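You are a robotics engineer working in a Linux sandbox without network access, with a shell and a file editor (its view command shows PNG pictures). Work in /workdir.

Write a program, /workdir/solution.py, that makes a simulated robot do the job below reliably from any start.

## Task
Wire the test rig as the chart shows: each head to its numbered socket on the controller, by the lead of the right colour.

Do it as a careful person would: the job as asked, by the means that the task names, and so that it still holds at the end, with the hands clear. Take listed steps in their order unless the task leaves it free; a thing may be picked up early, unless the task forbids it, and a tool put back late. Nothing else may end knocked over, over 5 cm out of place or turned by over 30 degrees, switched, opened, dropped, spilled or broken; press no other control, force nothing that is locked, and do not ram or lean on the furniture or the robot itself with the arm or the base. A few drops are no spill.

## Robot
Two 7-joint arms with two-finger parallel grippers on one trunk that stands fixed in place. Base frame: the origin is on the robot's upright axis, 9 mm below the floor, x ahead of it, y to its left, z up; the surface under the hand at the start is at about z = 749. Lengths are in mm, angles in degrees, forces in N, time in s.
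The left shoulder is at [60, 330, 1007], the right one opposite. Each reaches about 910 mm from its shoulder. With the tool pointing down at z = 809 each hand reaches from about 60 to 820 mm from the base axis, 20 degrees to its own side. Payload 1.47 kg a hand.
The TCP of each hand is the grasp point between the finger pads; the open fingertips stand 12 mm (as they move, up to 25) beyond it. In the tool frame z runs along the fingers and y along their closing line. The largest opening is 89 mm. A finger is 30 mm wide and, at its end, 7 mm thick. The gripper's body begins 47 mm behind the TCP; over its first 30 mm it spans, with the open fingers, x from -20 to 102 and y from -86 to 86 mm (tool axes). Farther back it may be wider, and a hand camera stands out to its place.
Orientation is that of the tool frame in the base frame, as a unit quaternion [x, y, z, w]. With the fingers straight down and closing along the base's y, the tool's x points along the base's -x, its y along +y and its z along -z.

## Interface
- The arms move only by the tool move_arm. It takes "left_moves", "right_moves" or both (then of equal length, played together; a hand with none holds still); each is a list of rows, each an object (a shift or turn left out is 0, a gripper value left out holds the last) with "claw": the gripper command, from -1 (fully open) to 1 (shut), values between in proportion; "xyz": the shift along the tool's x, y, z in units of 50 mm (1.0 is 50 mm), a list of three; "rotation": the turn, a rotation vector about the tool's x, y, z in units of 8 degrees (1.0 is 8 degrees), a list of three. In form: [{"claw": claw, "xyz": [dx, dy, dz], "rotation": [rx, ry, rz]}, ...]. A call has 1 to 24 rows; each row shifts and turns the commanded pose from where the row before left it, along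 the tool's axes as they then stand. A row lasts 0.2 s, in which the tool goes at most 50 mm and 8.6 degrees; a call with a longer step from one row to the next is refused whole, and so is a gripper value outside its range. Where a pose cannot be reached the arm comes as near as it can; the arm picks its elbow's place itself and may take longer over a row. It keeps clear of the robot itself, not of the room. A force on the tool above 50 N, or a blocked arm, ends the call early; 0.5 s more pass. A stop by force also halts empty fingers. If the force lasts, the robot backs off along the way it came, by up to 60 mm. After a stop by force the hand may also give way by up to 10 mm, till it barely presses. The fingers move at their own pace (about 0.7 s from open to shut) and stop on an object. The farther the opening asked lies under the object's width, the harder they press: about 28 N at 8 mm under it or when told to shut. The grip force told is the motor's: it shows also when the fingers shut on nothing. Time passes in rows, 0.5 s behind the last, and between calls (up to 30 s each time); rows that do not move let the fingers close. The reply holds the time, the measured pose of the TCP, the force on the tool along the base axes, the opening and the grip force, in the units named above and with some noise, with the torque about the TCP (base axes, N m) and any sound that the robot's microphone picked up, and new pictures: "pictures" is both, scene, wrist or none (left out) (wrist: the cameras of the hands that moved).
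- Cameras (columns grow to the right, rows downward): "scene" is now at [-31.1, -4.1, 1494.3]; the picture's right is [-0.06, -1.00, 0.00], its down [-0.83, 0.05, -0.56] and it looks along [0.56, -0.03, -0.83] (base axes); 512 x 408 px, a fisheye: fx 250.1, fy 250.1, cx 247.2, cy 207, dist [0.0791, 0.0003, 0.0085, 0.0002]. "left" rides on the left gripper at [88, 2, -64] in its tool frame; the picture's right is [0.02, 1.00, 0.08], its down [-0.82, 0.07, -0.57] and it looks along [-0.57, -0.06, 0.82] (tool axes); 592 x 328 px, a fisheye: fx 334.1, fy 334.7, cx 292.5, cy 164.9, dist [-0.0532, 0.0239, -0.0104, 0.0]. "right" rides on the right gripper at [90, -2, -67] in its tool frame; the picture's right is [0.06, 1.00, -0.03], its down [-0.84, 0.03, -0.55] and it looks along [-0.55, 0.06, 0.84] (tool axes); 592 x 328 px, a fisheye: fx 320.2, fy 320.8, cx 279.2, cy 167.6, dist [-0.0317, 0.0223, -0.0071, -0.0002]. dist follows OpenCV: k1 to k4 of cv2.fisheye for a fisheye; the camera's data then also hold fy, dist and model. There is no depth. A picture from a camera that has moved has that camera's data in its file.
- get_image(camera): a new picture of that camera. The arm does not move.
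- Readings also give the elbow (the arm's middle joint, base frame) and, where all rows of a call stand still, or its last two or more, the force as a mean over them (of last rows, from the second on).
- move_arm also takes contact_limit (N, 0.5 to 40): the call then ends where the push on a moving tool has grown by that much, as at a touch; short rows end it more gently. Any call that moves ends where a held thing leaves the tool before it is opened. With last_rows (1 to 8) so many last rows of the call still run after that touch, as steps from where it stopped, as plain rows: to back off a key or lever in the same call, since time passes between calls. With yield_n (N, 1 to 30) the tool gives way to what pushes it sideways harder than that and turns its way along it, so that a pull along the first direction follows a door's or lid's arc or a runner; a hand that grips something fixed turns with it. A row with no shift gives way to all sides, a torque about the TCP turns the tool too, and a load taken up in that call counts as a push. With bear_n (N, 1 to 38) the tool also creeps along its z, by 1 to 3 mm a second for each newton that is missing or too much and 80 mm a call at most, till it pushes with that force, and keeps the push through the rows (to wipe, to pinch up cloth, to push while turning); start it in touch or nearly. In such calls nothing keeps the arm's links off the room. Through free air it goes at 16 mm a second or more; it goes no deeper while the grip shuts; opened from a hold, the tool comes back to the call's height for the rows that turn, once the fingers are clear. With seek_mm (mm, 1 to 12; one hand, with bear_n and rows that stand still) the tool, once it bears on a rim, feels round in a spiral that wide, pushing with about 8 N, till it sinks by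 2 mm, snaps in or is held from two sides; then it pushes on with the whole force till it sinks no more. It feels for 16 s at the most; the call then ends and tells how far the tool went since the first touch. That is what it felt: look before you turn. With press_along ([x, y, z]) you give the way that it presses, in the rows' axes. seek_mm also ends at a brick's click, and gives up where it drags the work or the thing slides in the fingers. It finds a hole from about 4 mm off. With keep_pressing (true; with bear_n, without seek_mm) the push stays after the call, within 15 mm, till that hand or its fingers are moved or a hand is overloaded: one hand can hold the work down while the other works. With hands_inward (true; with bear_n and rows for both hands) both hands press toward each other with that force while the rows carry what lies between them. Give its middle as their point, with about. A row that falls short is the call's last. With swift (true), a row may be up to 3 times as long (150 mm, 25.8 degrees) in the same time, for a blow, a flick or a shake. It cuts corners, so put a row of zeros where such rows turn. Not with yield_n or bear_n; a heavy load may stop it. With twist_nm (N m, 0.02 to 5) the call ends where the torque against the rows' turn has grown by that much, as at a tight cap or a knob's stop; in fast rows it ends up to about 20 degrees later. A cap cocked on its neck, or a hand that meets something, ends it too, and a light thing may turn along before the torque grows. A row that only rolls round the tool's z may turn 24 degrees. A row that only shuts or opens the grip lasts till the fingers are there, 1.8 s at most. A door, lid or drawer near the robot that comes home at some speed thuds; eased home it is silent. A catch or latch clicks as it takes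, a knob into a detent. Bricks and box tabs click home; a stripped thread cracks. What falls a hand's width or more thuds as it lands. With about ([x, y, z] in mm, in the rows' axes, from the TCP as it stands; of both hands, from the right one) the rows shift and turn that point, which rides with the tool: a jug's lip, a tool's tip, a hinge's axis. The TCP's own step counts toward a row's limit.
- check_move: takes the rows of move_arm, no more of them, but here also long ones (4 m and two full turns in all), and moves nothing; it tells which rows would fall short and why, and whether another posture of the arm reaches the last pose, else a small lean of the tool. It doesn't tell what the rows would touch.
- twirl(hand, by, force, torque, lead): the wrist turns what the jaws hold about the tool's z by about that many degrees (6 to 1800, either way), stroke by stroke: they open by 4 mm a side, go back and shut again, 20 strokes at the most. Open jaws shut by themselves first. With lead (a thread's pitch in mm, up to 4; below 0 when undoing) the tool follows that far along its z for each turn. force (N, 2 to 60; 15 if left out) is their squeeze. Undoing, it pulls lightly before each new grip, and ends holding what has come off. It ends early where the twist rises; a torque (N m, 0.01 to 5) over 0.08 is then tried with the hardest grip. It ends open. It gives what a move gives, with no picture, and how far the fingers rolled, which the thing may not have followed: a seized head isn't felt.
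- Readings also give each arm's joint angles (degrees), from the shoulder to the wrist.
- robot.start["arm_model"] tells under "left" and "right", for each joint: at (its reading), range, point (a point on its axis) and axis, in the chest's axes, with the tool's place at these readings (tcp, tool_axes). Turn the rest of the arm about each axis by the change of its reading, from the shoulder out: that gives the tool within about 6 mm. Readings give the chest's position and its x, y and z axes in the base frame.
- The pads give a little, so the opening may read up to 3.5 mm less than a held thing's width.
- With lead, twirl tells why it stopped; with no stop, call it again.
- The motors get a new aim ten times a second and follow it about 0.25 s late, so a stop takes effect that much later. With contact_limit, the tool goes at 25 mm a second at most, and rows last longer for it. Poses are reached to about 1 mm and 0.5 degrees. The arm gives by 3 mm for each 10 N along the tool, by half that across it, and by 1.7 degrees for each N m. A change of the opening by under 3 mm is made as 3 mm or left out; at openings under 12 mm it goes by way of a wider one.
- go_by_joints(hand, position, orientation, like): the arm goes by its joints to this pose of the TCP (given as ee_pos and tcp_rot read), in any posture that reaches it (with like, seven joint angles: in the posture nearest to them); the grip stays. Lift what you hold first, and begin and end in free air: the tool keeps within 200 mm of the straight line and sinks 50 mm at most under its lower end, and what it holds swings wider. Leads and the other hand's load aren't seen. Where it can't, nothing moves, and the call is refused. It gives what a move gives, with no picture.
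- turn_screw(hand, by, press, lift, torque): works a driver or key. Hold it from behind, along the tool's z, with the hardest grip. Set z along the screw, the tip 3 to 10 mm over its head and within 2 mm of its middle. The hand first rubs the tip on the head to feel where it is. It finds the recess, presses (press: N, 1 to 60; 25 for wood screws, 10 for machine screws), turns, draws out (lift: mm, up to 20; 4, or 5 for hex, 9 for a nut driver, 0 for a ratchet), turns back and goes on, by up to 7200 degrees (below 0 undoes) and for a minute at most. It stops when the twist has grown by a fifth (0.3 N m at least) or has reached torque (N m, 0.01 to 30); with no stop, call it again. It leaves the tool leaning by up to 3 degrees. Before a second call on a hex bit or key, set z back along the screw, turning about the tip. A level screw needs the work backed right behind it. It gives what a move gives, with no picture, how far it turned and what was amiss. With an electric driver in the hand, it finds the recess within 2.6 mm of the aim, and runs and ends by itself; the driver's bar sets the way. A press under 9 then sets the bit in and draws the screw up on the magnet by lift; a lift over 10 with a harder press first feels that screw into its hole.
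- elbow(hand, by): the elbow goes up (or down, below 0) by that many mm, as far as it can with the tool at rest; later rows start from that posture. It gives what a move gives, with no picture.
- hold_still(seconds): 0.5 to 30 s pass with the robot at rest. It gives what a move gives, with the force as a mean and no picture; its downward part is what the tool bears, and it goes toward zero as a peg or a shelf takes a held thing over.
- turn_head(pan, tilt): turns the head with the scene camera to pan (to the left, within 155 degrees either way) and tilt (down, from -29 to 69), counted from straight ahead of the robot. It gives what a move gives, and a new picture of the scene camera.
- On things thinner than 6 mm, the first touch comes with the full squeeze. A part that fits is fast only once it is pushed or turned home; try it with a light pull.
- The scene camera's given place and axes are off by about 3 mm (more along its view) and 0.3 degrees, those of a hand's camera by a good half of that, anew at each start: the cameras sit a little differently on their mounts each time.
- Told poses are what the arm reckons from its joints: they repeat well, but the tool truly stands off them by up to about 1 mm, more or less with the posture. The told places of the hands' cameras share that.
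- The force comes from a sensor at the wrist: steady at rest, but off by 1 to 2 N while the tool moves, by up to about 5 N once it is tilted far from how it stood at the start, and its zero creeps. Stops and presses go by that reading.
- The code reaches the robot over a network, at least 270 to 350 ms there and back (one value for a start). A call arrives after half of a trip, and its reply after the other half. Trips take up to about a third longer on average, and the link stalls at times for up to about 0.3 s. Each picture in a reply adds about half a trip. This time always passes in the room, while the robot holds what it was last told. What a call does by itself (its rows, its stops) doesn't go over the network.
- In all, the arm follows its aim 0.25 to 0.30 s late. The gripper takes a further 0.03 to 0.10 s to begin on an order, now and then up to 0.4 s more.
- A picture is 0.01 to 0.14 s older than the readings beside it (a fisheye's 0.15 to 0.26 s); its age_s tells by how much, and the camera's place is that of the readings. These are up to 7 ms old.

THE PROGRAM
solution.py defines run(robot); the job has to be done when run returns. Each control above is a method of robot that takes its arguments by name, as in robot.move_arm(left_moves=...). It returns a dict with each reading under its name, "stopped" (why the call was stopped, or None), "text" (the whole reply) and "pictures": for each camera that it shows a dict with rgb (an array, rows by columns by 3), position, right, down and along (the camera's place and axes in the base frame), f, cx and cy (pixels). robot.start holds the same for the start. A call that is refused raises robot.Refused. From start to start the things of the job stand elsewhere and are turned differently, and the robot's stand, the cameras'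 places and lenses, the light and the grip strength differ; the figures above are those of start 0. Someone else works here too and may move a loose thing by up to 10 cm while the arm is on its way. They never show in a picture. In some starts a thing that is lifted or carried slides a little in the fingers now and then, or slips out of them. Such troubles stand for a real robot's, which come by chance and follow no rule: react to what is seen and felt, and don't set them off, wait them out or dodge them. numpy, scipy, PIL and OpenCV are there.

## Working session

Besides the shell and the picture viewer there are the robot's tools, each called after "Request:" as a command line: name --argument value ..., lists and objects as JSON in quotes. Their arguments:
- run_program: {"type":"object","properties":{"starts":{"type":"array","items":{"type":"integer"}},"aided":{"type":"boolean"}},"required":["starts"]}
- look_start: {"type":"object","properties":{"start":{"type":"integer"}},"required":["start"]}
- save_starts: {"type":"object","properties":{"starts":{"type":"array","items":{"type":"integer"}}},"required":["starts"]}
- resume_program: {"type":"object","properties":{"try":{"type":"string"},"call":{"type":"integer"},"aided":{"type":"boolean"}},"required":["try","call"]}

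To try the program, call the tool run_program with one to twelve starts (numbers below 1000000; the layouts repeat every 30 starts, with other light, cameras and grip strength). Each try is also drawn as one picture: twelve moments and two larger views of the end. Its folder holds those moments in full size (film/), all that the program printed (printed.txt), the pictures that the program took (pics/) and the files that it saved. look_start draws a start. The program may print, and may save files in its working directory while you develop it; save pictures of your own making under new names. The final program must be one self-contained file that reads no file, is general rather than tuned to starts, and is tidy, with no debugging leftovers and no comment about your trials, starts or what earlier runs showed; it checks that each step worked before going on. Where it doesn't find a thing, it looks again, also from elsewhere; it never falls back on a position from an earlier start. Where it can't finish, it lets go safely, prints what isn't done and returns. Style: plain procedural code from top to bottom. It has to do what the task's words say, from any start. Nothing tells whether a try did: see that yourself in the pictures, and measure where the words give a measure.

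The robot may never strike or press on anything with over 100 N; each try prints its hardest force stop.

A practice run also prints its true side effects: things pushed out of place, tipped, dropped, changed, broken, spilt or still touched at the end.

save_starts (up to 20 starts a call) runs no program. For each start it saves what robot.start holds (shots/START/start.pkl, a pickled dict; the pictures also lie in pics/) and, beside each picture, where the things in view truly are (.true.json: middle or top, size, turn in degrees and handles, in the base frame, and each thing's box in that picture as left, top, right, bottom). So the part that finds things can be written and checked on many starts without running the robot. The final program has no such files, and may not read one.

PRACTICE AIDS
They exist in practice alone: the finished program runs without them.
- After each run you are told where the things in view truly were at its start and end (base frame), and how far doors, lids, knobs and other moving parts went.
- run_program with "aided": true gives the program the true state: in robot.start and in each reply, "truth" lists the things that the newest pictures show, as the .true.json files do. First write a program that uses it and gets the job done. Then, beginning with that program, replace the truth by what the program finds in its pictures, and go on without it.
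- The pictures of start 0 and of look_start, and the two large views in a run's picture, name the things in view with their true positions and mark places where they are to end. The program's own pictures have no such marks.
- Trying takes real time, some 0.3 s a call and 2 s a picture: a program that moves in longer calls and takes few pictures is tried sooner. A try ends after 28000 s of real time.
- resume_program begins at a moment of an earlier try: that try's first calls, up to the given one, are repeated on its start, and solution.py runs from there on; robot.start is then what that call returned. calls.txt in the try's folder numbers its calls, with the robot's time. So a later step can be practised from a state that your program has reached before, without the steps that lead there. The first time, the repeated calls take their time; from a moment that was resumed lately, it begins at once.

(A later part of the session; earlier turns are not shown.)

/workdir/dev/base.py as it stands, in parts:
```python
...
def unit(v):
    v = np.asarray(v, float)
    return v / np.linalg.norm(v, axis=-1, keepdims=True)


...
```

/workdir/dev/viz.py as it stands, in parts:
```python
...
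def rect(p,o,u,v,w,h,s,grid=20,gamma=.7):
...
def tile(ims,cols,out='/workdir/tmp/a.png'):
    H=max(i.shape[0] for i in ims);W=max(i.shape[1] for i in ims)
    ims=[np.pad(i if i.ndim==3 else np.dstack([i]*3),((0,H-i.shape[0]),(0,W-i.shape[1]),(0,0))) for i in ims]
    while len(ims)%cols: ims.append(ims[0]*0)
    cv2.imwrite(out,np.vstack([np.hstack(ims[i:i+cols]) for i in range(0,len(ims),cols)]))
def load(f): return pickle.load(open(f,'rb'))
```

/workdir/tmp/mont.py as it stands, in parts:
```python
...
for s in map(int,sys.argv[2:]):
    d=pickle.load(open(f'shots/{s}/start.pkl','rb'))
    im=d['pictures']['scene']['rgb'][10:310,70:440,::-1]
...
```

View /workdir/tmp/a.png

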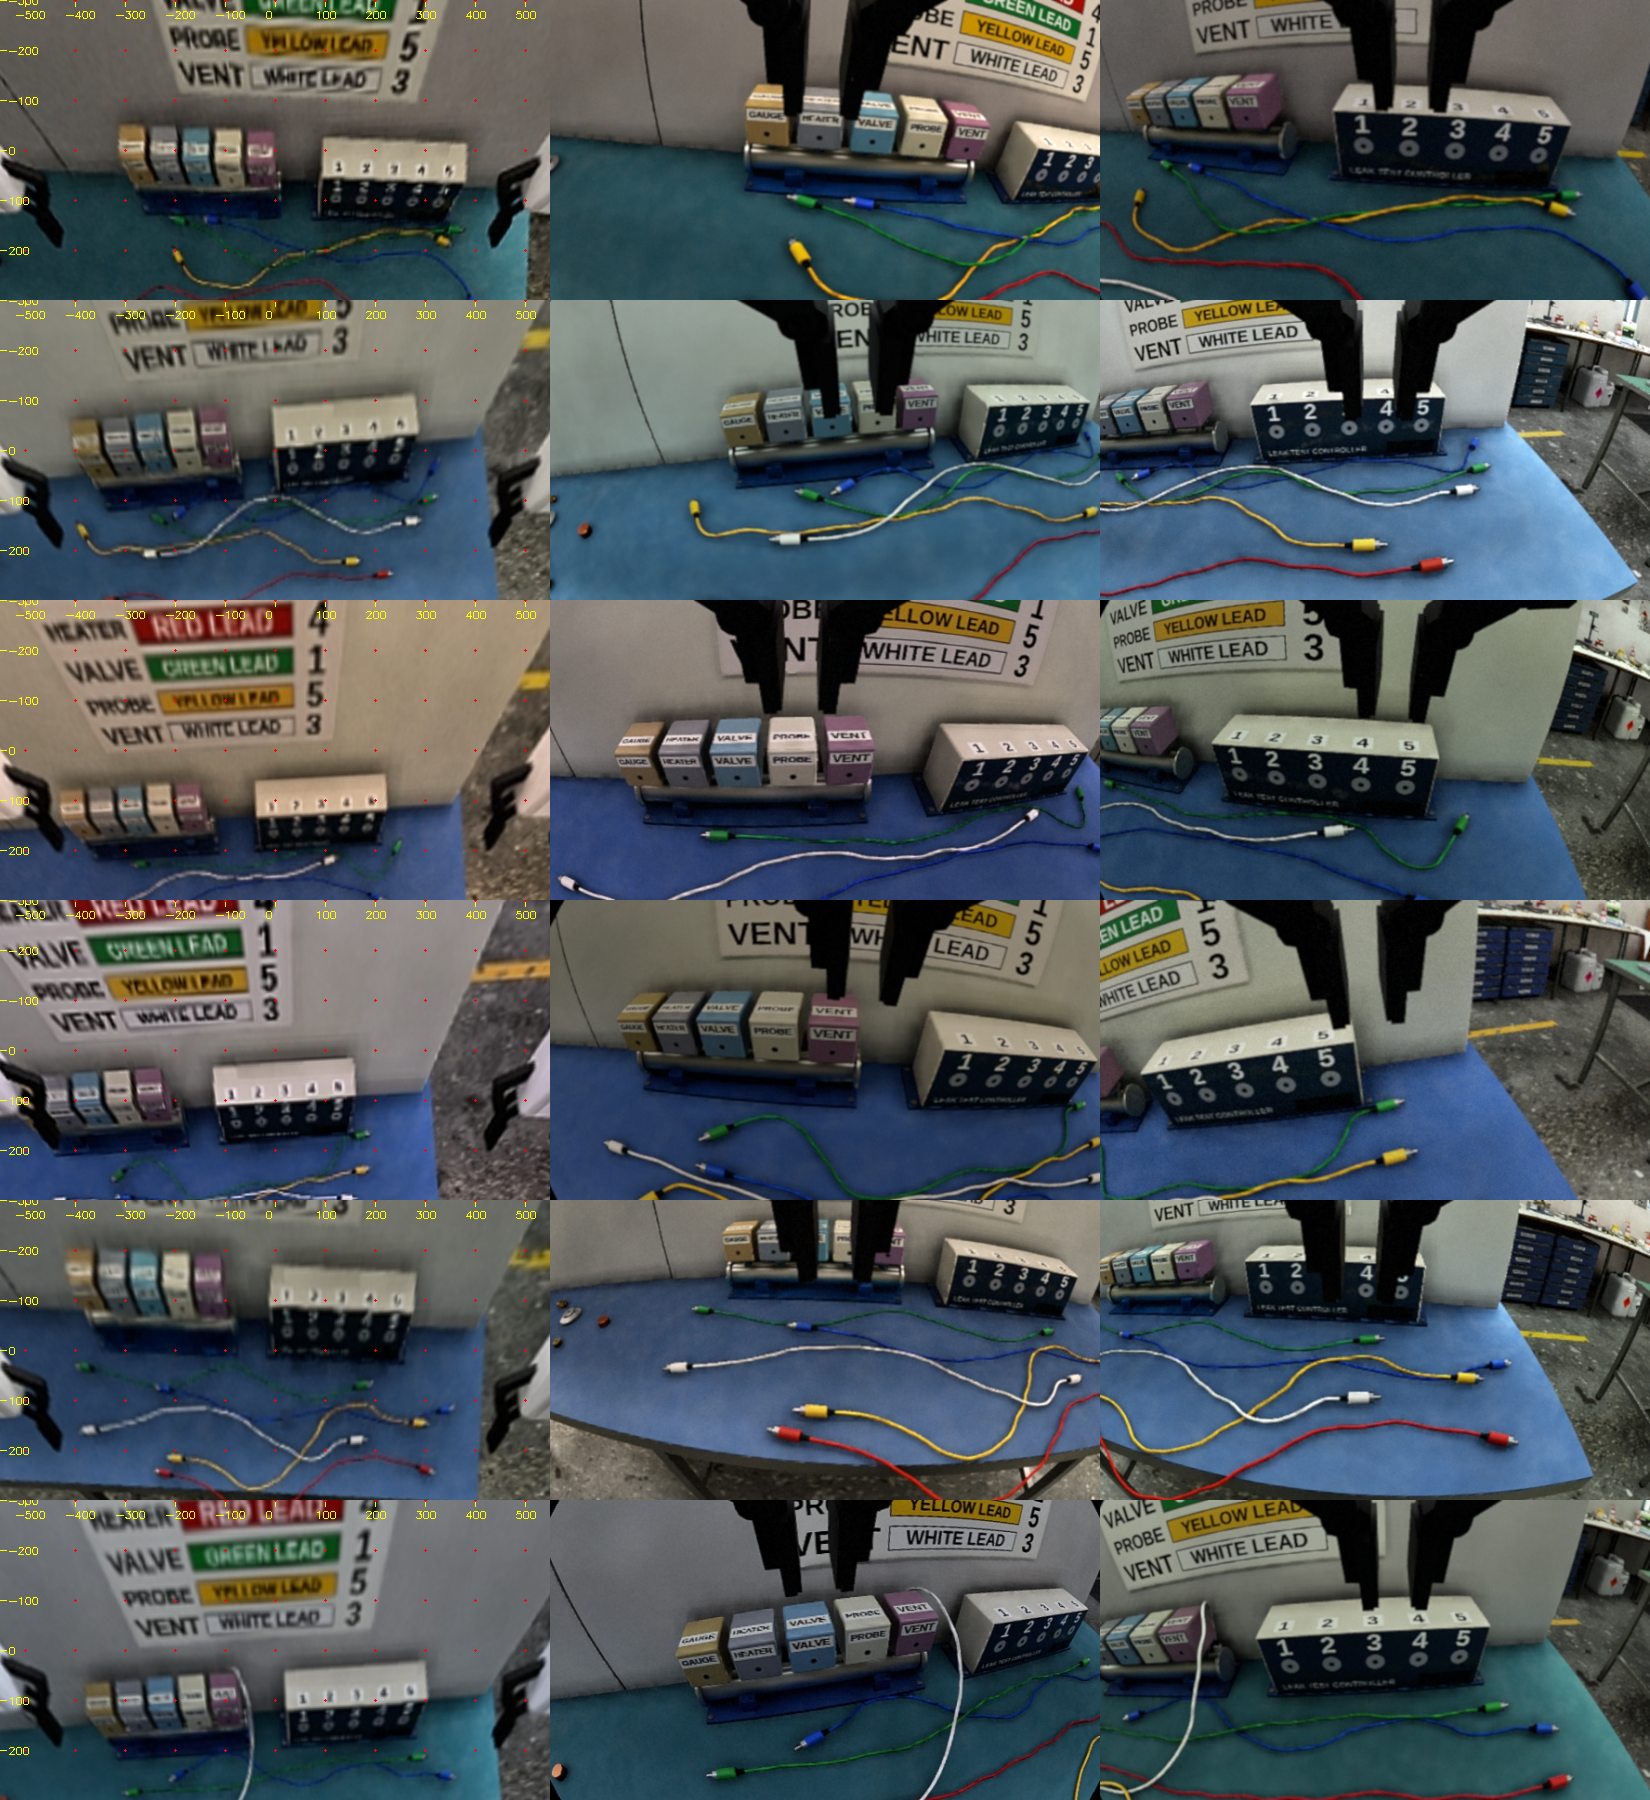

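```bash
cd /workdir; mkdir -p src; cat > src/p1_geometry.py <<'E'
"""Wire the test rig as its chart shows.

The program finds the controller and the heads, reads the chart, and then takes one plug after
the other from the bench and pushes it home: the left hand serves the heads, the right hand the
controller. Lengths are in mm, angles in degrees, forces in N.
"""
import cv2
import numpy as np
from scipy import ndimage
from scipy.optimize import least_squares, linear_sum_assignment, minimize
from scipy.spatial.transform import Rotation

HANDS = ("left", "right")
SIDE = {"left": 1.0, "right": -1.0}
COLOURS = ("blue", "red", "green", "yellow", "white")
UP = np.array([0.0, 0.0, 1.0])

# Rough sizes of the unit that each hand serves: socket height over the bench, socket pitch,
# top over the sockets, and the middle, width and height of the text that names a socket.
NOMINAL_BENCH = 742.0
UNITS = {
    "left": {"height": 94.0, "pitch": 60.0, "top": 37.0, "text": (24.5, 46.0, 12.5)},
    "right": {"height": 61.0, "pitch": 53.5, "top": 47.0, "text": (28.5, 28.0, 28.0)},
}


# ---------------------------------------------------------------- geometry and cameras

def direction(heading):
    return np.array([np.cos(np.radians(heading)), np.sin(np.radians(heading)), 0.0])


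def wrap(angle):
    return (angle + 180.0) % 360.0 - 180.0


def tool_axes(heading, lean=0.0, roll=0.0):
    """Fingers down, camera behind. Lean tips the fingers ahead, roll tips them to the left."""
    return Rotation.from_euler("ZXY", [heading, roll, 180.0 - lean], degrees=True).as_matrix()


def camera_axes(pic):
    return np.array([pic["right"], pic["down"], pic["along"]], float)


def lens_stretch(pic, angle):
    k, s = pic["dist"], np.minimum(angle, 1.3) ** 2
    return 1 + s * (k[0] + s * (k[1] + s * (k[2] + s * k[3])))


def project(pic, points):
    q = (np.asarray(points, float) - pic["position"]) @ camera_axes(pic).T
    r = np.hypot(q[..., 0], q[..., 1]) + 1e-9
    angle = np.arctan2(r, q[..., 2])
    scale = angle * lens_stretch(pic, angle) / r
    return q[..., :2] * scale[..., None] * [pic["f"], pic["fy"]] + [pic["cx"], pic["cy"]]


def in_frame(pic, pixels, border=2):
    rows, columns = pic["rgb"].shape[:2]
    return np.all((pixels >= border) & (pixels <= [columns - 1 - border, rows - 1 - border]), axis=-1)


def resample(image, pixels):
    pixels = pixels.astype(np.float32)
    return cv2.remap(image.astype(np.float32), pixels[..., 0], pixels[..., 1], cv2.INTER_LINEAR,
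                     borderMode=cv2.BORDER_REPLICATE)


def colours_at(pic, points):
    return resample(pic["rgb"], project(pic, points))


def plane_grid(centre, right, down, width, height, step):
    """Points of a rectangle, as rows by columns by 3, with the centre on the middle point."""
    across = np.arange(-int(width / 2 / step), int(width / 2 / step) + 1) * step
    along = np.arange(-int(height / 2 / step), int(height / 2 / step) + 1) * step
    return centre + across[None, :, None] * right + along[:, None, None] * down


def face_grid(centre, heading, width, height, step):
    return plane_grid(centre, direction(heading - 90), -UP, width, height, step)


def top_grid(centre, heading, width, depth, step):
    return plane_grid(centre, direction(heading - 90), -direction(heading), width, depth, step)


def peak(image):
    return np.unravel_index(np.argmax(image), image.shape)


def correlate(image, template):
    """Normalised correlation of an odd-sized template, at the image's own size."""
    rows, columns = template.shape[0] // 2, template.shape[1] // 2
    padded = np.pad(image.astype(np.float32), ((rows, rows), (columns, columns)), mode="edge")
    return cv2.matchTemplate(padded, template.astype(np.float32), cv2.TM_CCOEFF_NORMED)


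E
cat > src/p3_station.py <<'E'
# ---------------------------------------------------------------- the units and their sockets

def spot_units(pic):
    """Rough socket rows from the scene picture: each unit shows a pale top over a dark front."""
    step, level = 4.0, NOMINAL_BENCH + UNITS["right"]["height"] + UNITS["right"]["top"]
    template = np.zeros((37, 83), np.float32)
    template[:18, 7:-7], template[19:, 7:-7] = 1.0, -1.0
    template[:18, :7] = template[:18, -7:] = -1.0
    template[19:, :7] = template[19:, -7:] = 2.5
    template = (template - template.mean()) / np.abs(template).sum()
    best = None
    for heading in np.arange(-14.0, 14.1, 1.0):
        grid = top_grid(np.array([630.0, 50.0, level]), heading, 1300, 560, step)
        light = np.log(colours_at(pic, grid).mean(axis=2) + 6)
        block = cv2.filter2D(light, -1, template)
        edge = np.zeros_like(light)
        edge[2:-2] = light[:-4] - light[4:]
        score = block * np.maximum(ndimage.percentile_filter(edge, 15, size=(1, 63)), 0)
        score[:20], score[-20:], score[:, :110], score[:, -42:] = 0, 0, 0, 0
        if best is None or score.max() > best[0]:
            best = (score.max(), heading, grid, block, peak(score))
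    score, heading, grid, block, (row, column) = best
    if score < 0.25:
        return None
    beside = slice(max(column - 115, 0), column - 75)
    columns = {"right": column, "left": beside.start + int(np.argmax(block[row, beside]))}
    return {hand: {"centre": np.append(grid[row, columns[hand], :2], NOMINAL_BENCH + UNITS[hand]["height"]),
                   "heading": heading, "pitch": UNITS[hand]["pitch"]} for hand in HANDS}


def socket_place(row, index):
    return row["centre"] + np.multiply.outer((np.asarray(index) - 2) * row["pitch"], direction(row["heading"] - 90))


def hole_match(pic, grid, step):
    """How well each point of a grid on a unit's face looks like a dark hole in a plain surround."""
    offsets = np.arange(-int(7 / step), int(7 / step) + 1) * step
    template = np.clip((np.hypot(*np.meshgrid(offsets, offsets)) - 2.6) / 2.0, -0.5, 0.5)
    light = colours_at(pic, grid).mean(axis=2)
    around = ndimage.uniform_filter(light, len(offsets))
    deep = ndimage.gaussian_filter(light, 1 / step) < 0.72 * around - 2
    return correlate(light, template) * (deep & in_frame(pic, project(pic, grid), 8))


def find_hole(pic, place, heading, reach):
    """The middle of the hole that shows within reach of a place on a face, or None."""
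    step = 0.25
    grid = face_grid(place, heading, 2 * reach + 14, 2 * reach + 14, step)
    match = hole_match(pic, grid, step) * (np.linalg.norm(grid - place, axis=2) <= reach)
    return grid[peak(match)] if match.max() > 0.8 else None


def find_holes(pic, row):
    """The pixels of the sockets of a roughly known row, by index; empty unless all five show."""
    grid = face_grid(row["centre"], row["heading"], 400, 100, 0.5)
    match = ndimage.maximum_filter(np.maximum(hole_match(pic, grid, 0.5) - 0.6, 0), 9)[::2, ::2]
    grid = grid[::2, ::2]
    best = (0.0, None)
    for pitch in row["pitch"] * np.arange(0.86, 1.14, 0.015):
        for slope in np.arange(-0.06, 0.061, 0.02):
            shifts = np.rint(np.outer(np.arange(-2, 3) * pitch, [slope, 1.0])).astype(int)
            total = sum(ndimage.shift(match, -shift, order=0) for shift in shifts)
            if total.max() > best[0]:
                best = (total.max(), shifts + peak(ndimage.uniform_filter(total, 3)))
    if best[1] is None:
        return []
    cells = np.clip(best[1], 0, np.array(match.shape) - 1)
    holes = [find_hole(pic, grid[tuple(cell)], row["heading"], 5) for cell in cells]
    if any(hole is None for hole in holes):
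        return []
    return [(pic, index, project(pic, hole)) for index, hole in enumerate(holes)]


def fit_row(sightings, row):
    """The level, evenly spaced row that explains the sightings, and its error in pixels."""
    def unpack(x):
        return {"centre": x[:3], "heading": x[3], "pitch": x[4]}

    def misses(x):
        return np.concatenate([project(pic, socket_place(unpack(x), index)) - pixel
                               for pic, index, pixel in sightings])

    fit = least_squares(misses, [*row["centre"], row["heading"], row["pitch"]], loss="soft_l1")
    return unpack(fit.x), float(np.sqrt(np.mean(fit.fun ** 2)))


E
cat > dev/lib.py <<'E'
import glob
exec(''.join(open(f).read() for f in sorted(glob.glob('/workdir/src/p*.py'))))
from viz import *
np.set_printoptions(precision=1,suppress=True,linewidth=200)
E
cat > tmp/t.py <<'E'
import sys,time; sys.path.insert(0,'dev')
from lib import *
ims=[]
for s in (0, 2, 3, 5, 8, 10, 13, 15, 16, 18, 26, 27):
    r=load(f'runs/007_start{s}/s2.pkl'); t=time.time()
    u=spot_units(r['pictures']['scene']); t=time.time()-t
    z=np.median([t['centre'][2] for t in r['truth'] if 'plug' in t['name']])-7
    print(s,z,u['right']['centre'],u['right']['heading'],np.linalg.norm(u['left']['centre'][:2]-u['right']['centre'][:2]).round(),round(t,1))
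    for h in HANDS:
        o=[]
        for n in (0,1,3): o+=find_holes(load(f'runs/007_start{s}/s{n}.pkl')['pictures'][h],u[h])
        if len(o)>5: print('     ',h,len(o),fit_row(o,u[h]))
    c=(u['left']['centre']+u['right']['centre'])/2+105*direction(u['left']['heading'])+[0,0,260]
    ims.append(rect(r['pictures']['scene'],c,direction(u['left']['heading']-90),-UP,640,480,.6,50,1))
tile(ims,4)
E
python3 tmp/t.py
```

```text
0 749.0 [ 589.7 -184.2  803. ] -3.0 344.0 1.0
      left 10 ({'centre': array([588.4, 193. , 843.3]), 'heading': np.float64(-1.7401025398686008), 'pitch': np.float64(60.28890613786128)}, 0.4072898943187574)
      right 10 ({'centre': array([ 572.6, -188.5,  807.8]), 'heading': np.float64(-2.2103832348535604), 'pitch': np.float64(54.00509391738837)}, 0.1984615146831768)
2 744.0 [ 546.7 -118.6  803. ] 3.0 364.0 1.0
      left 10 ({'centre': array([516.4, 252.4, 841.3]), 'heading': np.float64(2.3291378176344395), 'pitch': np.float64(61.60036043577043)}, 0.0881388043372921)
3 738.0 [665.9 -90.4 803. ] 8.0 364.0 0.9
      right 10 ({'centre': array([659.2, -98.5, 800.3]), 'heading': np.float64(5.152989223201618), 'pitch': np.float64(54.637206493741374)}, 0.10599933540211132)
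5 730.0 [517.4 -40.2 803. ] 5.0 316.0 0.9
      right 10 ({'centre': array([530.6, -52.7, 787.7]), 'heading': np.float64(2.834649573724625), 'pitch': np.float64(51.334200998246324)}, 0.12600378561582792)
8 732.0 [592.6 -83.7 803. ] -4.0 376.0 0.9
      right 10 ({'centre': array([599.2, -89.9, 791.8]), 'heading': np.float64(-3.6733476830353715), 'pitch': np.float64(51.24903363728016)}, 0.14930887932772008)
10 736.0 [637.1  -2.1 803. ] -1.0 456.0 0.9
      right 10 ({'centre': array([634.2, -14.3, 795.3]), 'heading': np.float64(0.8611831653456049), 'pitch': np.float64(54.960194733584)}, 0.4570642898591298)
13 749.0 [ 660.6 -105.3  803. ] -5.0 356.0 0.9
15 738.0 [543.4  30.4 803. ] 5.0 340.0 0.9
      left 10 ({'centre': array([517. , 399.1, 829.5]), 'heading': np.float64(4.173988502688263), 'pitch': np.float64(59.86418599114123)}, 0.4802551299909752)
      right 10 ({'centre': array([543.1,  21.2, 800.6]), 'heading': np.float64(4.007644282790755), 'pitch': np.float64(53.56462655447268)}, 0.18925846995323137)
16 744.0 [726.8 -82.9 803. ] -5.0 456.0 0.8
18 734.0 [ 536.  -114.8  803. ] 5.0 364.0 0.9
      left 10 ({'centre': array([509.1, 266.3, 827.6]), 'heading': np.float64(4.46877368874106), 'pitch': np.float64(61.16931047509501)}, 0.1993885803326696)
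      right 10 ({'centre': array([ 533.4, -112.5,  793.7]), 'heading': np.float64(4.422793255963804), 'pitch': np.float64(53.29302680744081)}, 0.09075037128492473)
26 738.0 [564.  27. 803.] 6.0 356.0 0.9
      left 15 ({'centre': array([535.9, 399.6, 834.9]), 'heading': np.float64(4.621974189523172), 'pitch': np.float64(60.62964766686841)}, 0.26145879572427655)
      right 10 ({'centre': array([567.5,  23.3, 799.1]), 'heading': np.float64(4.8456227206599225), 'pitch': np.float64(54.310938668348335)}, 0.16260556804526796)
27 733.0 [ 541.5 -151.6  803. ] 1.0 332.0 0.9
      left 10 ({'centre': array([538.8, 223.3, 822.4]), 'heading': np.float64(1.123242623857549), 'pitch': np.float64(59.42497964607399)}, 0.19216140140187615)
      right 10 ({'centre': array([ 544.3, -158.5,  792.5]), 'heading': np.float64(1.39223453024942), 'pitch': np.float64(52.40788536459657)}, 0.14310975166659703)
```

View /workdir/tmp/a.png

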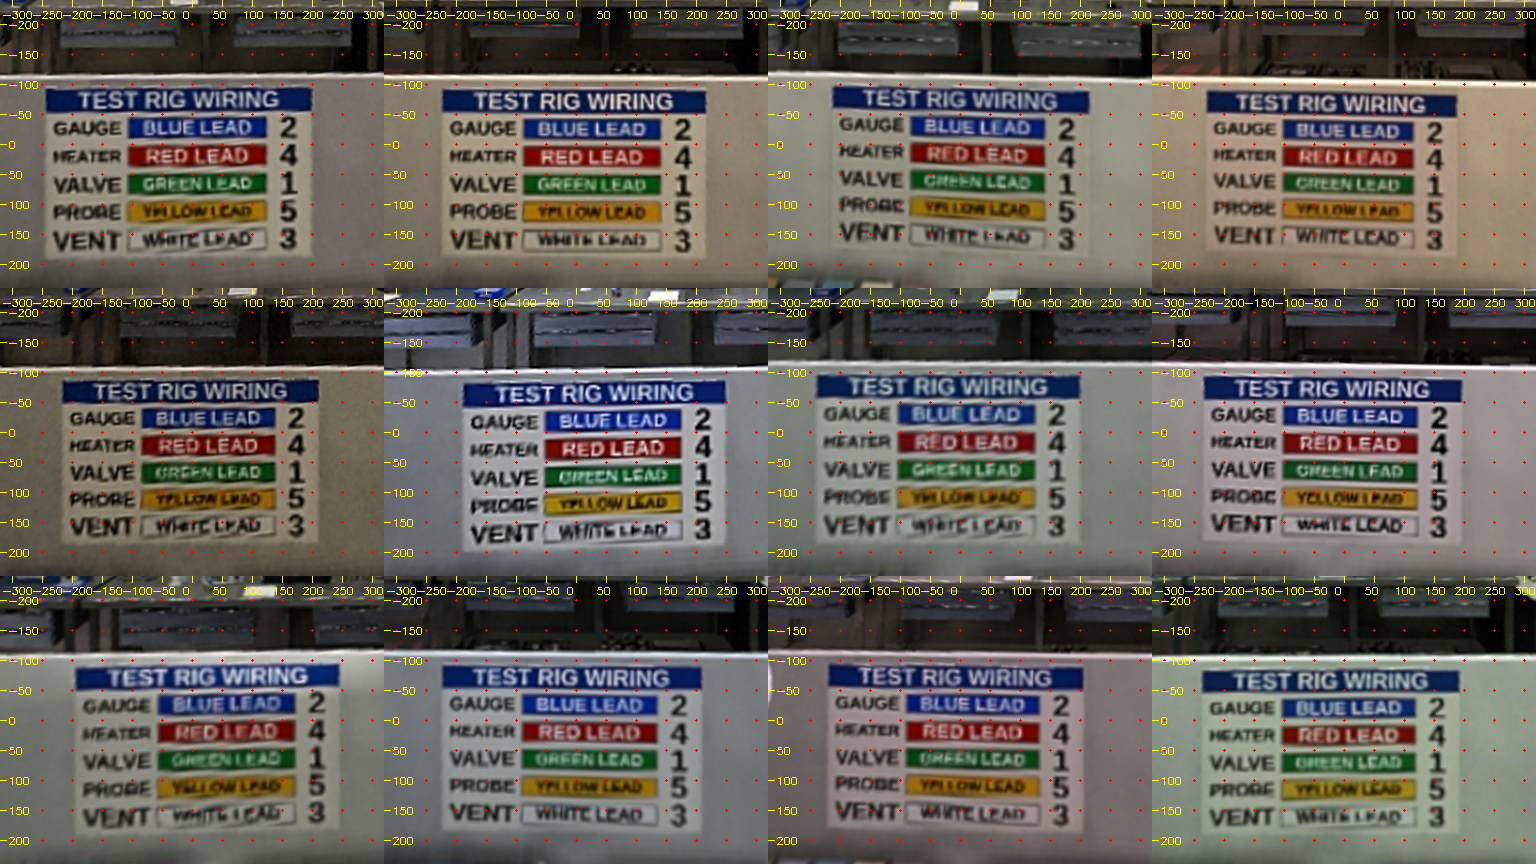

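```bash
cd /workdir; cat > src/p2_motion.py <<'E'
# ---------------------------------------------------------------- moving the arms

def pose(job, hand):
    reading = job["now"]
    return np.array(reading[hand + "_ee_pos"], float), Rotation.from_quat(reading[hand + "_tcp_rot"]).as_matrix()


def claw(opening):
    return float(np.clip(1 - opening / 44.4, -1, 1))


def row_count(start, end, stride):
    turn = np.degrees(Rotation.from_matrix(start[1].T @ end[1]).magnitude())
    return int(max(1, np.ceil(np.linalg.norm(end[0] - start[0]) / stride), np.ceil(turn / 8.0)))


def straight_rows(start, end, count):
    turn = Rotation.from_matrix(start[1].T @ end[1]).as_rotvec() / count
    rows = []
    for i in range(count):
        axes = start[1] @ Rotation.from_rotvec(turn * i).as_matrix()
        rows.append({"xyz": (axes.T @ (end[0] - start[0]) / count / 50).tolist(),
                     "rotation": (np.degrees(turn) / 8).tolist()})
    return rows


def play(job, rows, **options):
    """Run the hands' rows, in as many calls as they take. False if something stopped them."""
    length = max(len(hand_rows) for hand_rows in rows.values())
    rows = {hand: hand_rows + [{}] * (length - len(hand_rows)) for hand, hand_rows in rows.items()}
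    for first in range(0, length, 24):
        arguments = {hand + "_moves": hand_rows[first:first + 24] for hand, hand_rows in rows.items()}
        arguments.update(options)
        if first + 24 < length:
            arguments.pop("pictures", None)
        job["now"] = job["robot"].move_arm(**arguments)
        if job["now"]["stopped"]:
            return False
    return True


def move(job, paths, stride=45.0, opening=None, settle=False, **options):
    """Take each hand through its list of poses. False if something stopped the move."""
    rows = {}
    for hand, path in paths.items():
        rows[hand] = []
        for start, end in zip([pose(job, hand)] + path, path):
            rows[hand] += straight_rows(start, end, row_count(start, end, stride))
        if settle or "pictures" in options:
            rows[hand] += [{}, {}]
        if opening is not None:
            rows[hand][0]["claw"] = claw(opening)
    return play(job, rows, **options)


def wrist_picture(job, hand):
    """The hand's newest picture, with the camera's place corrected and the tool's state added."""
    pictures = job["now"].get("pictures") or {}
    if hand not in pictures:
        pictures = job["robot"].get_image(camera=hand)["pictures"]
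    pic = dict(pictures[hand], tool=pose(job, hand), opening=job["now"][hand + "_opening"])
    pic["position"] = pic["position"] + pic["tool"][1] @ job["camera shift"][hand]
    return pic


E
python3 - <<'E'
s=open('src/p3_station.py').read()
s=s.replace("best = (score.max(), heading, grid, block, peak(score))","best = (score.max(), heading, grid, peak(score))")
s=s.replace("score, heading, grid, block, (row, column) = best","score, heading, grid, (row, column) = best")
s=s.replace("""    beside = slice(max(column - 115, 0), column - 75)
    columns = {"right": column, "left": beside.start + int(np.argmax(block[row, beside]))}
""","""    tops = np.log(colours_at(pic, grid[row - 20:row - 6, :column - 42]).mean(axis=0) + 6)
    changes = np.minimum(np.linalg.norm(np.gradient(tops, axis=0), axis=1), 0.12)
    changes[tops.mean(axis=1) < np.median(tops) - 0.9] = -0.12
    columns = {"right": column, "left": int(np.argmax(ndimage.uniform_filter1d(changes, 77, mode="constant")))}
""")
s=s.replace('"""Rough socket rows from the scene picture: each unit shows a pale top over a dark front."""','''"""Rough socket rows from the scene picture, or None.

    The controller shows as a pale top over a dark front, the heads as a motley strip to its left.
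    """''')
open('src/p3_station.py','w').write(s)
E
cat > tmp/t.py <<'E'
import sys,time; sys.path.insert(0,'dev')
from lib import *
for s in (0, 2, 3, 5, 8, 10, 13, 15, 16, 18, 26, 27):
    r=load(f'runs/007_start{s}/s2.pkl'); t=time.time()
    u=spot_units(r['pictures']['scene']); t=time.time()-t
    print(np.linalg.norm(u['left']['centre'][:2]-u['right']['centre'][:2]).round(),end=' ')
ims=[]
r=load('runs/007_start27/s1.pkl')['pictures'];r3=load('runs/007_start27/s3.pkl')['pictures']
ims.append(rect(r['left'],[538.8, 223.3,733],direction(1.2-90),-direction(1.2),460,260,1.6,20))
ims.append(rect(r['right'],[544.3, -158.5,733],direction(1.2-90),-direction(1.2),460,260,1.6,20))
ims.append(rect(r3['right'],np.array([538.8, 223.3,733+60])+158*direction(1.2-90),direction(1.2),-UP,260,180,2,20))
ims.append(rect(r3['left'],np.array([544.3, -158.5,733+60])-135*direction(1.2-90),direction(1.2),-UP,260,180,2,20))
tile(ims,2)
E
python3 tmp/t.py
```

```text
356.0 324.0 384.0 380.0 340.0 356.0 360.0 320.0 356.0 324.0 316.0 380.0 
```

View /workdir/tmp/a.png

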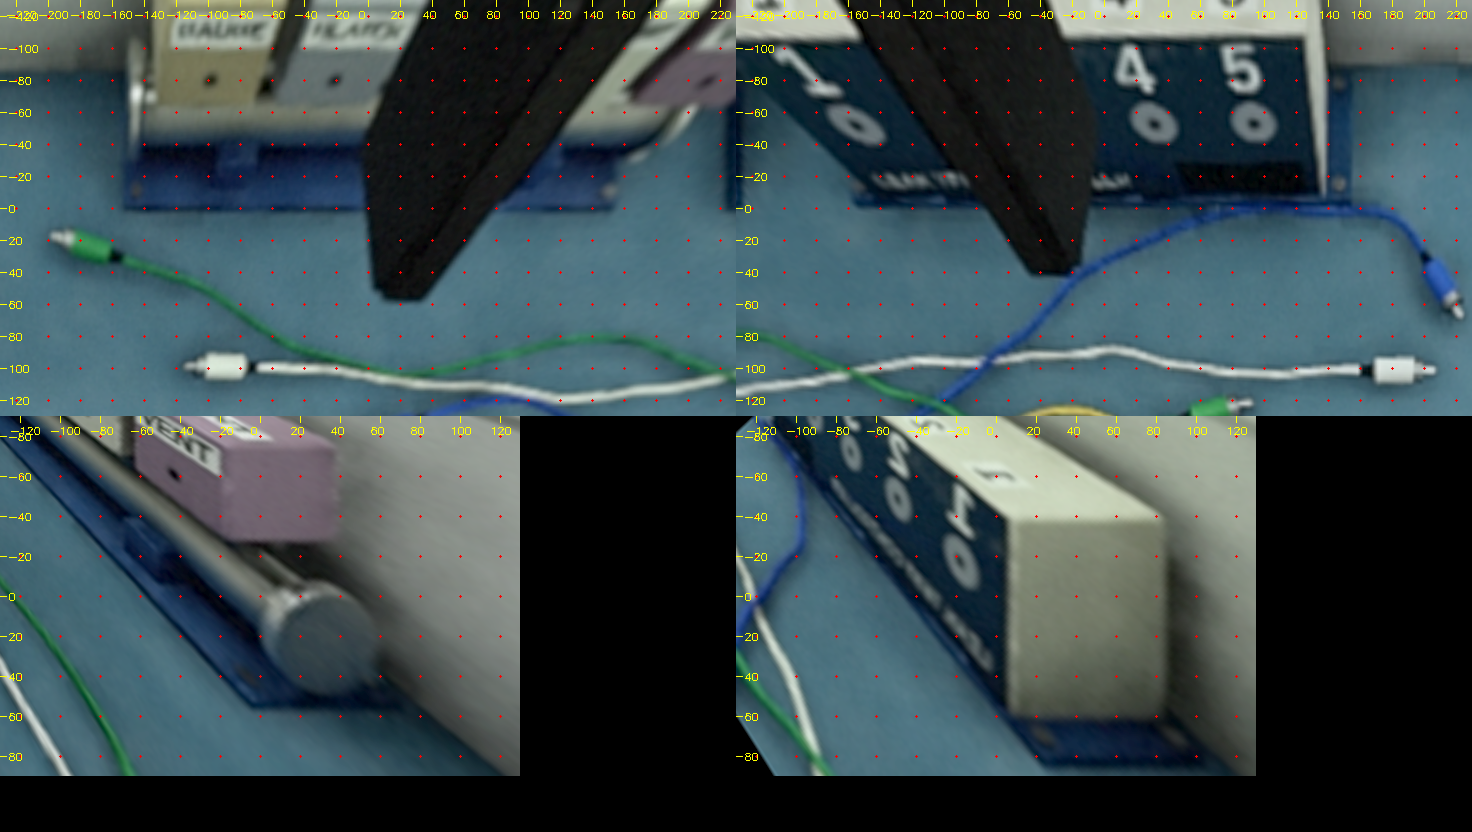

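```bash
cd /workdir; cat > tmp/t.py <<'E'
import sys,time; sys.path.insert(0,'dev')
from lib import *
ims=[]
for f,h in (('runs/007_start13/s1.pkl','left'),('runs/007_start5/s3.pkl','left'),('runs/007_start27/s1.pkl','right'),('runs/007_start15/s3.pkl','right')):
    r=load(f); pic=r['pictures'][h]; p,R=pose({'now':r},h); w=r[h+'_opening']/2
    zt=12 if w>40 else 25
    im=cv2.resize((255*(pic['rgb'][...,::-1]/255.)**.55).astype(np.uint8),None,fx=3,fy=3,interpolation=cv2.INTER_CUBIC)
    for s in (1,-1):
        P=np.array([[-15,w,zt-35],[-15,w,zt],[15,w,zt],[15,w+7,zt],[15,w+7,zt-12],[15,w+12,zt-12],[15,w+12,zt-35]])*[1,s,1]
        for uv in project(pic,p+P@R.T): cv2.circle(im,tuple(int(v) for v in np.rint(uv*3+1)),2,(0,0,255),-1)
    c=int(project(pic,p)[0]*3); W=620 if w>40 else 220
    ims.append(im[450:,c-W:c+W][::-1,::-1])
cv2.imwrite('tmp/a.png',np.vstack([np.hstack(ims[:2]),np.hstack(ims[2:])]))
E
python3 tmp/t.py
```

```text
(no output)
```

View /workdir/tmp/a.png

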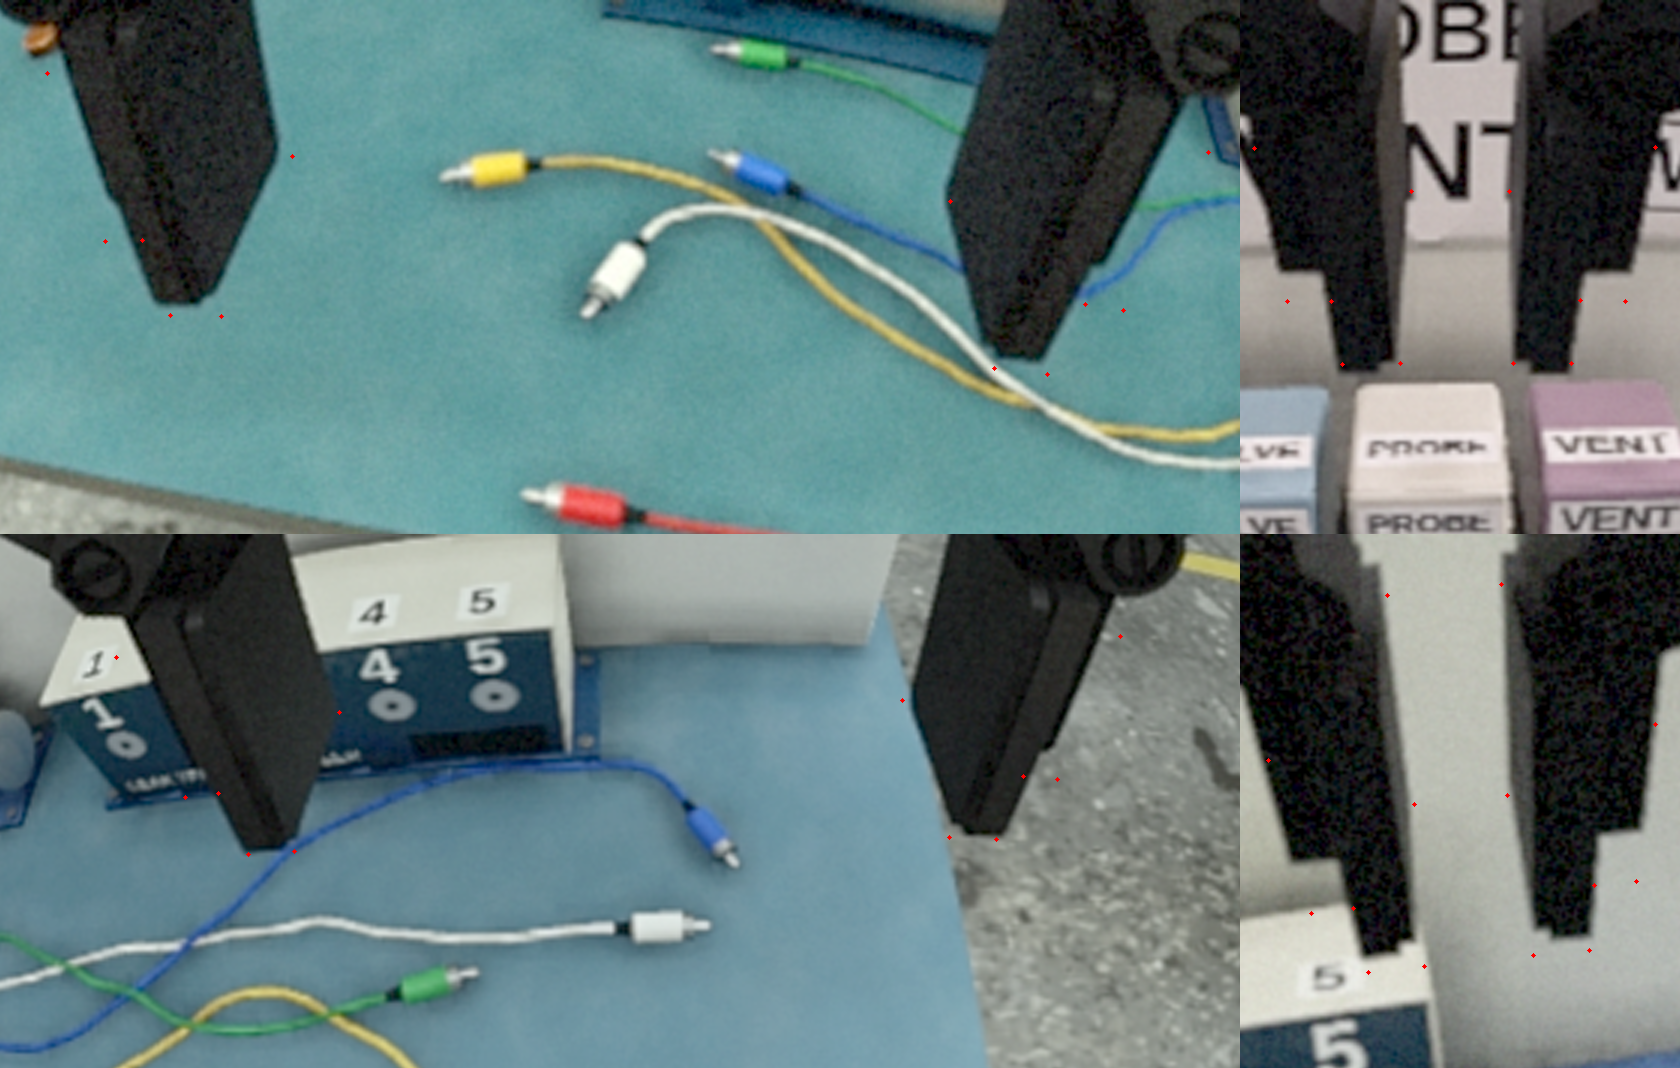

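```bash
cd /workdir; cat > tmp/cal.py <<'E'
import sys,time,os; sys.path.insert(0,'dev')
from lib import *
def outline(w,P):
    zt,hx,t,st,t2,dy,hx2=P
    return np.array([[-hx2,w+dy,zt-30],[-hx2,w+dy,zt],[hx,w+dy,zt],[hx,w+t,zt],[hx,w+t,zt-st],[hx,w+t2,zt-st],[hx,w+t2,zt-40]])
def edge_pts(pic,P):
    o=outline(pic['opening']/2,P); pts=[];tang=[];sg=[]
    for s in (1,-1):
        c=o*[1,s,1]
        for a,b,n in zip(c,c[1:],(10,10,8,6,2,8)):
            for f in np.linspace(.25 if n in(8,2) else .12,.88,n): pts.append(a+f*(b-a));tang.append(unit(b-a));sg.append(s)
    p,R=pic['tool']; pts=p+np.array(pts)@R.T
    d=project(pic,pts+np.array(tang)@R.T*.1)-project(pic,pts); n=unit(np.stack([d[:,1],-d[:,0]],1))*-np.array(sg)[:,None]
    return pts,n
def contrast(pic,pts,n,sh,g):
    uv=project(pic,pts[None]-(sh@pic['tool'][1].T)[:,None])
    f=lambda u: ndimage.map_coordinates(pic['g'],[u[...,1],u[...,0]],order=1,mode='nearest')
    a,b=f(uv+g*n),f(uv-g*n)
    return ((a-b)/(f(uv+4*n)+f(uv-4*n)+20)).mean(1)
def prep(r,h):
    pic=dict(r['pictures'][h],tool=pose({'now':r},h),opening=r[h+'_opening']); pic['g']=ndimage.gaussian_filter(pic['rgb'].astype(float).mean(2),.8); return pic
G=np.stack(np.meshgrid(*[np.arange(-6,6.1,.75)]*3),-1).reshape(-1,3)
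def fit(pics,P,x0=None):
    E=[edge_pts(p,P) for p in pics]
    sc=lambda sh,g: sum(contrast(p,*e,sh,g) for p,e in zip(pics,E))/len(pics)
    if x0 is None: x0=G[sc(G,2).argmax()]
    r=minimize(lambda x:-sc(x[None],1.2)[0],x0,method='Nelder-Mead',options=dict(initial_simplex=x0+np.vstack([np.zeros(3),.4*np.eye(3)]),xatol=.02,fatol=1e-4))
    return r.x,-r.fun
D=[]
for s in range(30):
    for h in HANDS:
        pics=[prep(load(f'shots/{s}/start.pkl'),h)]
        cl=None
        if os.path.exists(f'runs/007_start{s}'): pics.append(prep(load(f'runs/007_start{s}/s1.pkl'),h)); cl=prep(load(f'runs/007_start{s}/s3.pkl'),h)
        D.append([pics,None,cl])
P=np.array([12,15,7,18,11,0,15.])
for it in range(4):
    res=[fit(d[0],P,d[1]) for d in D]; X=np.array([r[0] for r in res])
    print(P.round(2).tolist(),X.mean(0).round(2).tolist(),X.std(0),np.mean([r[1] for r in res]),np.min([r[1] for r in res]))
    X-=X.mean(0)
    for d,x in zip(D,X): d[1]=x
    P=minimize(lambda P:-sum(contrast(d[0][0],*edge_pts(d[0][0],P),d[1][None],1.2)[0] for d in D[::2]),P,method='Nelder-Mead',options=dict(initial_simplex=P+np.vstack([np.zeros(7),.7*np.eye(7)]),maxfev=250)).x
for d in D:
    if d[2] is not None:
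        Q=P.copy();Q[0]=25.3; x,sc=fit([d[2]],Q,d[1]); e=x-d[1]
        print(d[1],np.array([e[1],e@unit([89,0,73])]).round(2).tolist(),round(sc,2),end=' | ')
E
python3 tmp/cal.py
```

```text
[12.0, 15.0, 7.0, 18.0, 11.0, 0.0, 15.0] [-0.47, 1.79, -1.24] [3.8 5.5 4. ] 0.036032798013058025 0.007276478157054864
[11.99, 16.6, 7.71, 16.62, 8.39, 1.0, 18.57] [0.14, 0.2, -0.18] [4.2 5.9 4.2] 0.03003582214127411 0.0023193168027771734
[12.27, 16.39, 7.91, 16.82, 8.41, 1.15, 18.85] [-0.01, 0.22, -0.05] [4.2 6.  4.2] 0.03080154033759922 0.0012233745006601556
[12.47, 16.28, 8.12, 16.91, 8.49, 1.25, 19.0] [0.04, 0.21, -0.03] [4.2 6.  4.2] 0.030936927529678734 0.00023750476974039985
[-4.   4.4  3.7] [0.49, -0.87] 0.0 | [  6.  -10.3  -3. ] [2.62, -0.73] 0.1 | [-4.1 -5.6 -4.8] [2.56, -1.44] 0.05 | [-7.5  4.7  3.4] [-0.32, 3.01] 0.04 | [ 13.1   2.3 -10.9] [-7.03, 6.1] 0.06 | [ 0.9 -6.8  0.8] [-1.26, 0.03] 0.07 | [ 0.7  2.8 -3.4] [-0.43, 1.64] -0.03 | [-5.4 -9.6  0.6] [1.32, 1.96] 0.05 | [-6.3 -8.3  4.4] [1.7, -2.67] 0.11 | [ 0.3 -8.6 -0. ] [0.25, -1.5] 0.07 | [2.7 3.6 0.1] [2.51, -2.13] 0.02 | [1.9 4.4 2.5] [2.68, -0.39] 0.1 | [-5.9  2.8  4.9] [1.79, -1.32] 0.06 | [-2.  -8.9 -5.6] [0.81, -2.13] 0.09 | [ 2.2  3.5 -4. ] [0.45, 0.11] 0.0 | [-3.3  5.8  5.6] [-0.0, -0.6] 0.02 | [ 0.9  3.3 -0.2] [0.7, 1.46] 0.05 | [ 3.9 -7.5 -3.4] [0.12, 0.46] 0.09 | [ 3.8 -7.9  1.4] [-0.8, 0.92] 0.11 | [-1.2 -8.4 -1.9] [0.74, 1.51] 0.07 | [  4.  -10.1   1.5] [-0.08, -0.32] 0.01 | [ 7.4 -2.7 -6.8] [-0.81, -0.71] 0.06 | [ 0.8  3.3 -6.2] [4.4, 0.61] 0.09 | [ 0.1 -9.  -0.8] [0.33, -0.09] 0.05 | 
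```

```bash
cd /workdir; sed -i 's/,1))\*-np.array(sg)/,1))*np.array(sg)/' tmp/cal.py; python3 tmp/cal.py
```

```text
[12.0, 15.0, 7.0, 18.0, 11.0, 0.0, 15.0] [-0.8, -0.15, 2.29] [1.6 1.  1.8] 0.34523009789628056 0.26300481991361907
[11.36, 14.01, 8.42, 13.87, 9.5, 0.59, 15.27] [-0.08, -0.15, 0.11] [1.6 1.  1.8] 0.43992624079098164 0.34042575229037675
[11.3, 14.08, 8.41, 14.01, 9.45, 0.72, 15.73] [-0.04, -0.15, 0.01] [1.6 1.  1.8] 0.4420263823014594 0.34378849092490543
[11.44, 13.97, 8.51, 16.5, 9.53, 0.77, 15.81] [-0.03, -0.15, 0.03] [1.6 1.  1.8] 0.4539126445656011 0.3548701644204288
[ 3.   1.1 -0.8] [1.02, -0.18] 0.24 | [-0.7  2.8  1.7] [-0.37, 0.28] 0.4 | [0.3 1.2 1.4] [0.3, 0.14] 0.23 | [ 0.3 -1.  -2.9] [-0.73, 0.01] 0.4 | [-2.   1.5  1.1] [0.97, 0.22] 0.38 | [-0.6  0.5  1.8] [-0.78, 0.28] 0.21 | [-0.7 -0.4 -2.7] [-0.23, -0.98] 0.29 | [-2.4  1.8  0.7] [-0.24, -0.21] 0.35 | [ 1.9  0.7 -1.3] [1.29, 0.15] 0.27 | [ 0.6  0.6 -0.3] [-0.19, 0.31] 0.33 | [0.9 0.1 0.2] [0.45, -0.24] 0.35 | [-3.2 -1.  -0.6] [-0.63, 0.71] 0.19 | [ 1.  -1.5 -0.8] [-0.72, -0.33] 0.34 | [-2.3  0.9  0.3] [0.41, -0.57] 0.24 | [ 2.1 -0.3 -4.7] [0.59, 0.31] 0.27 | [-1.2 -0.4  2.6] [0.38, -0.09] 0.34 | [ 0.6 -1.4 -0.2] [0.19, -0.12] 0.27 | [ 1.4  0.8 -1.9] [1.08, 0.4] 0.14 | [ 0.6 -0.9  4.2] [0.74, -0.31] 0.39 | [-2.2  0.1 -0.9] [0.4, -0.06] 0.36 | [0.4 0.4 0.8] [-0.75, -0.11] 0.33 | [-0.9 -0.4  1.6] [0.52, 0.01] 0.36 | [ 0.1 -0.4 -3.4] [-0.04, -0.73] 0.31 | [-0.4  0.3 -1.2] [-0.45, 0.09] 0.36 | 
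```

```bash
cd /workdir; python3 - <<'E'
s=open('tmp/cal.py').read()
s=s[:s.index("P=np.array([12,15")]
s+='''
P=np.array([11.44, 13.97, 8.0, 17, 11, 0.77, 15.81])
for d in D: d[1]=fit(d[0],P)[0]
def avg(items,c,W,H):
    A=0
    for pic,x in items:
        p,R=pic['tool']; g=plane_grid(np.array(c,float),np.array([0,-1.,0]),np.array([0,0,1.]),W,H,1/12)
        A=A+colours_at(pic,p+(g-x)@R.T).mean(2)
    A=(255*(A/A.max())**.5).astype(np.uint8); A=np.dstack([A]*3)
    A[::60,::60]=(0,0,255);A[1::60,::60]=(0,0,255);A[::60,1::60]=(0,0,255);A[1::60,1::60]=(0,0,255)
    return A
tile([np.hstack([avg([(d[0][0],d[1]) for d in D],[15,45,-10],50,60),avg([(d[0][0],d[1]) for d in D],[15,-45,-10],50,60),avg([(d[2],d[1]) for d in D if d[2]],[15,0,5],50,60)])],1)
print(np.mean([d[1] for d in D],0),np.array([d[2]['opening'] for d in D if d[2]]))
'''
open('tmp/cal2.py','w').write(s)
E
python3 tmp/cal2.py
```

```text
[-0.1 -0.1  0. ] [14.1 13.5 13.9 13.5 13.7 14.1 13.7 13.7 13.5 13.5 13.6 13.6 13.7 13.9 13.7 13.7 13.6 14.  13.5 13.5 13.6 13.6 14.  13.7]
```

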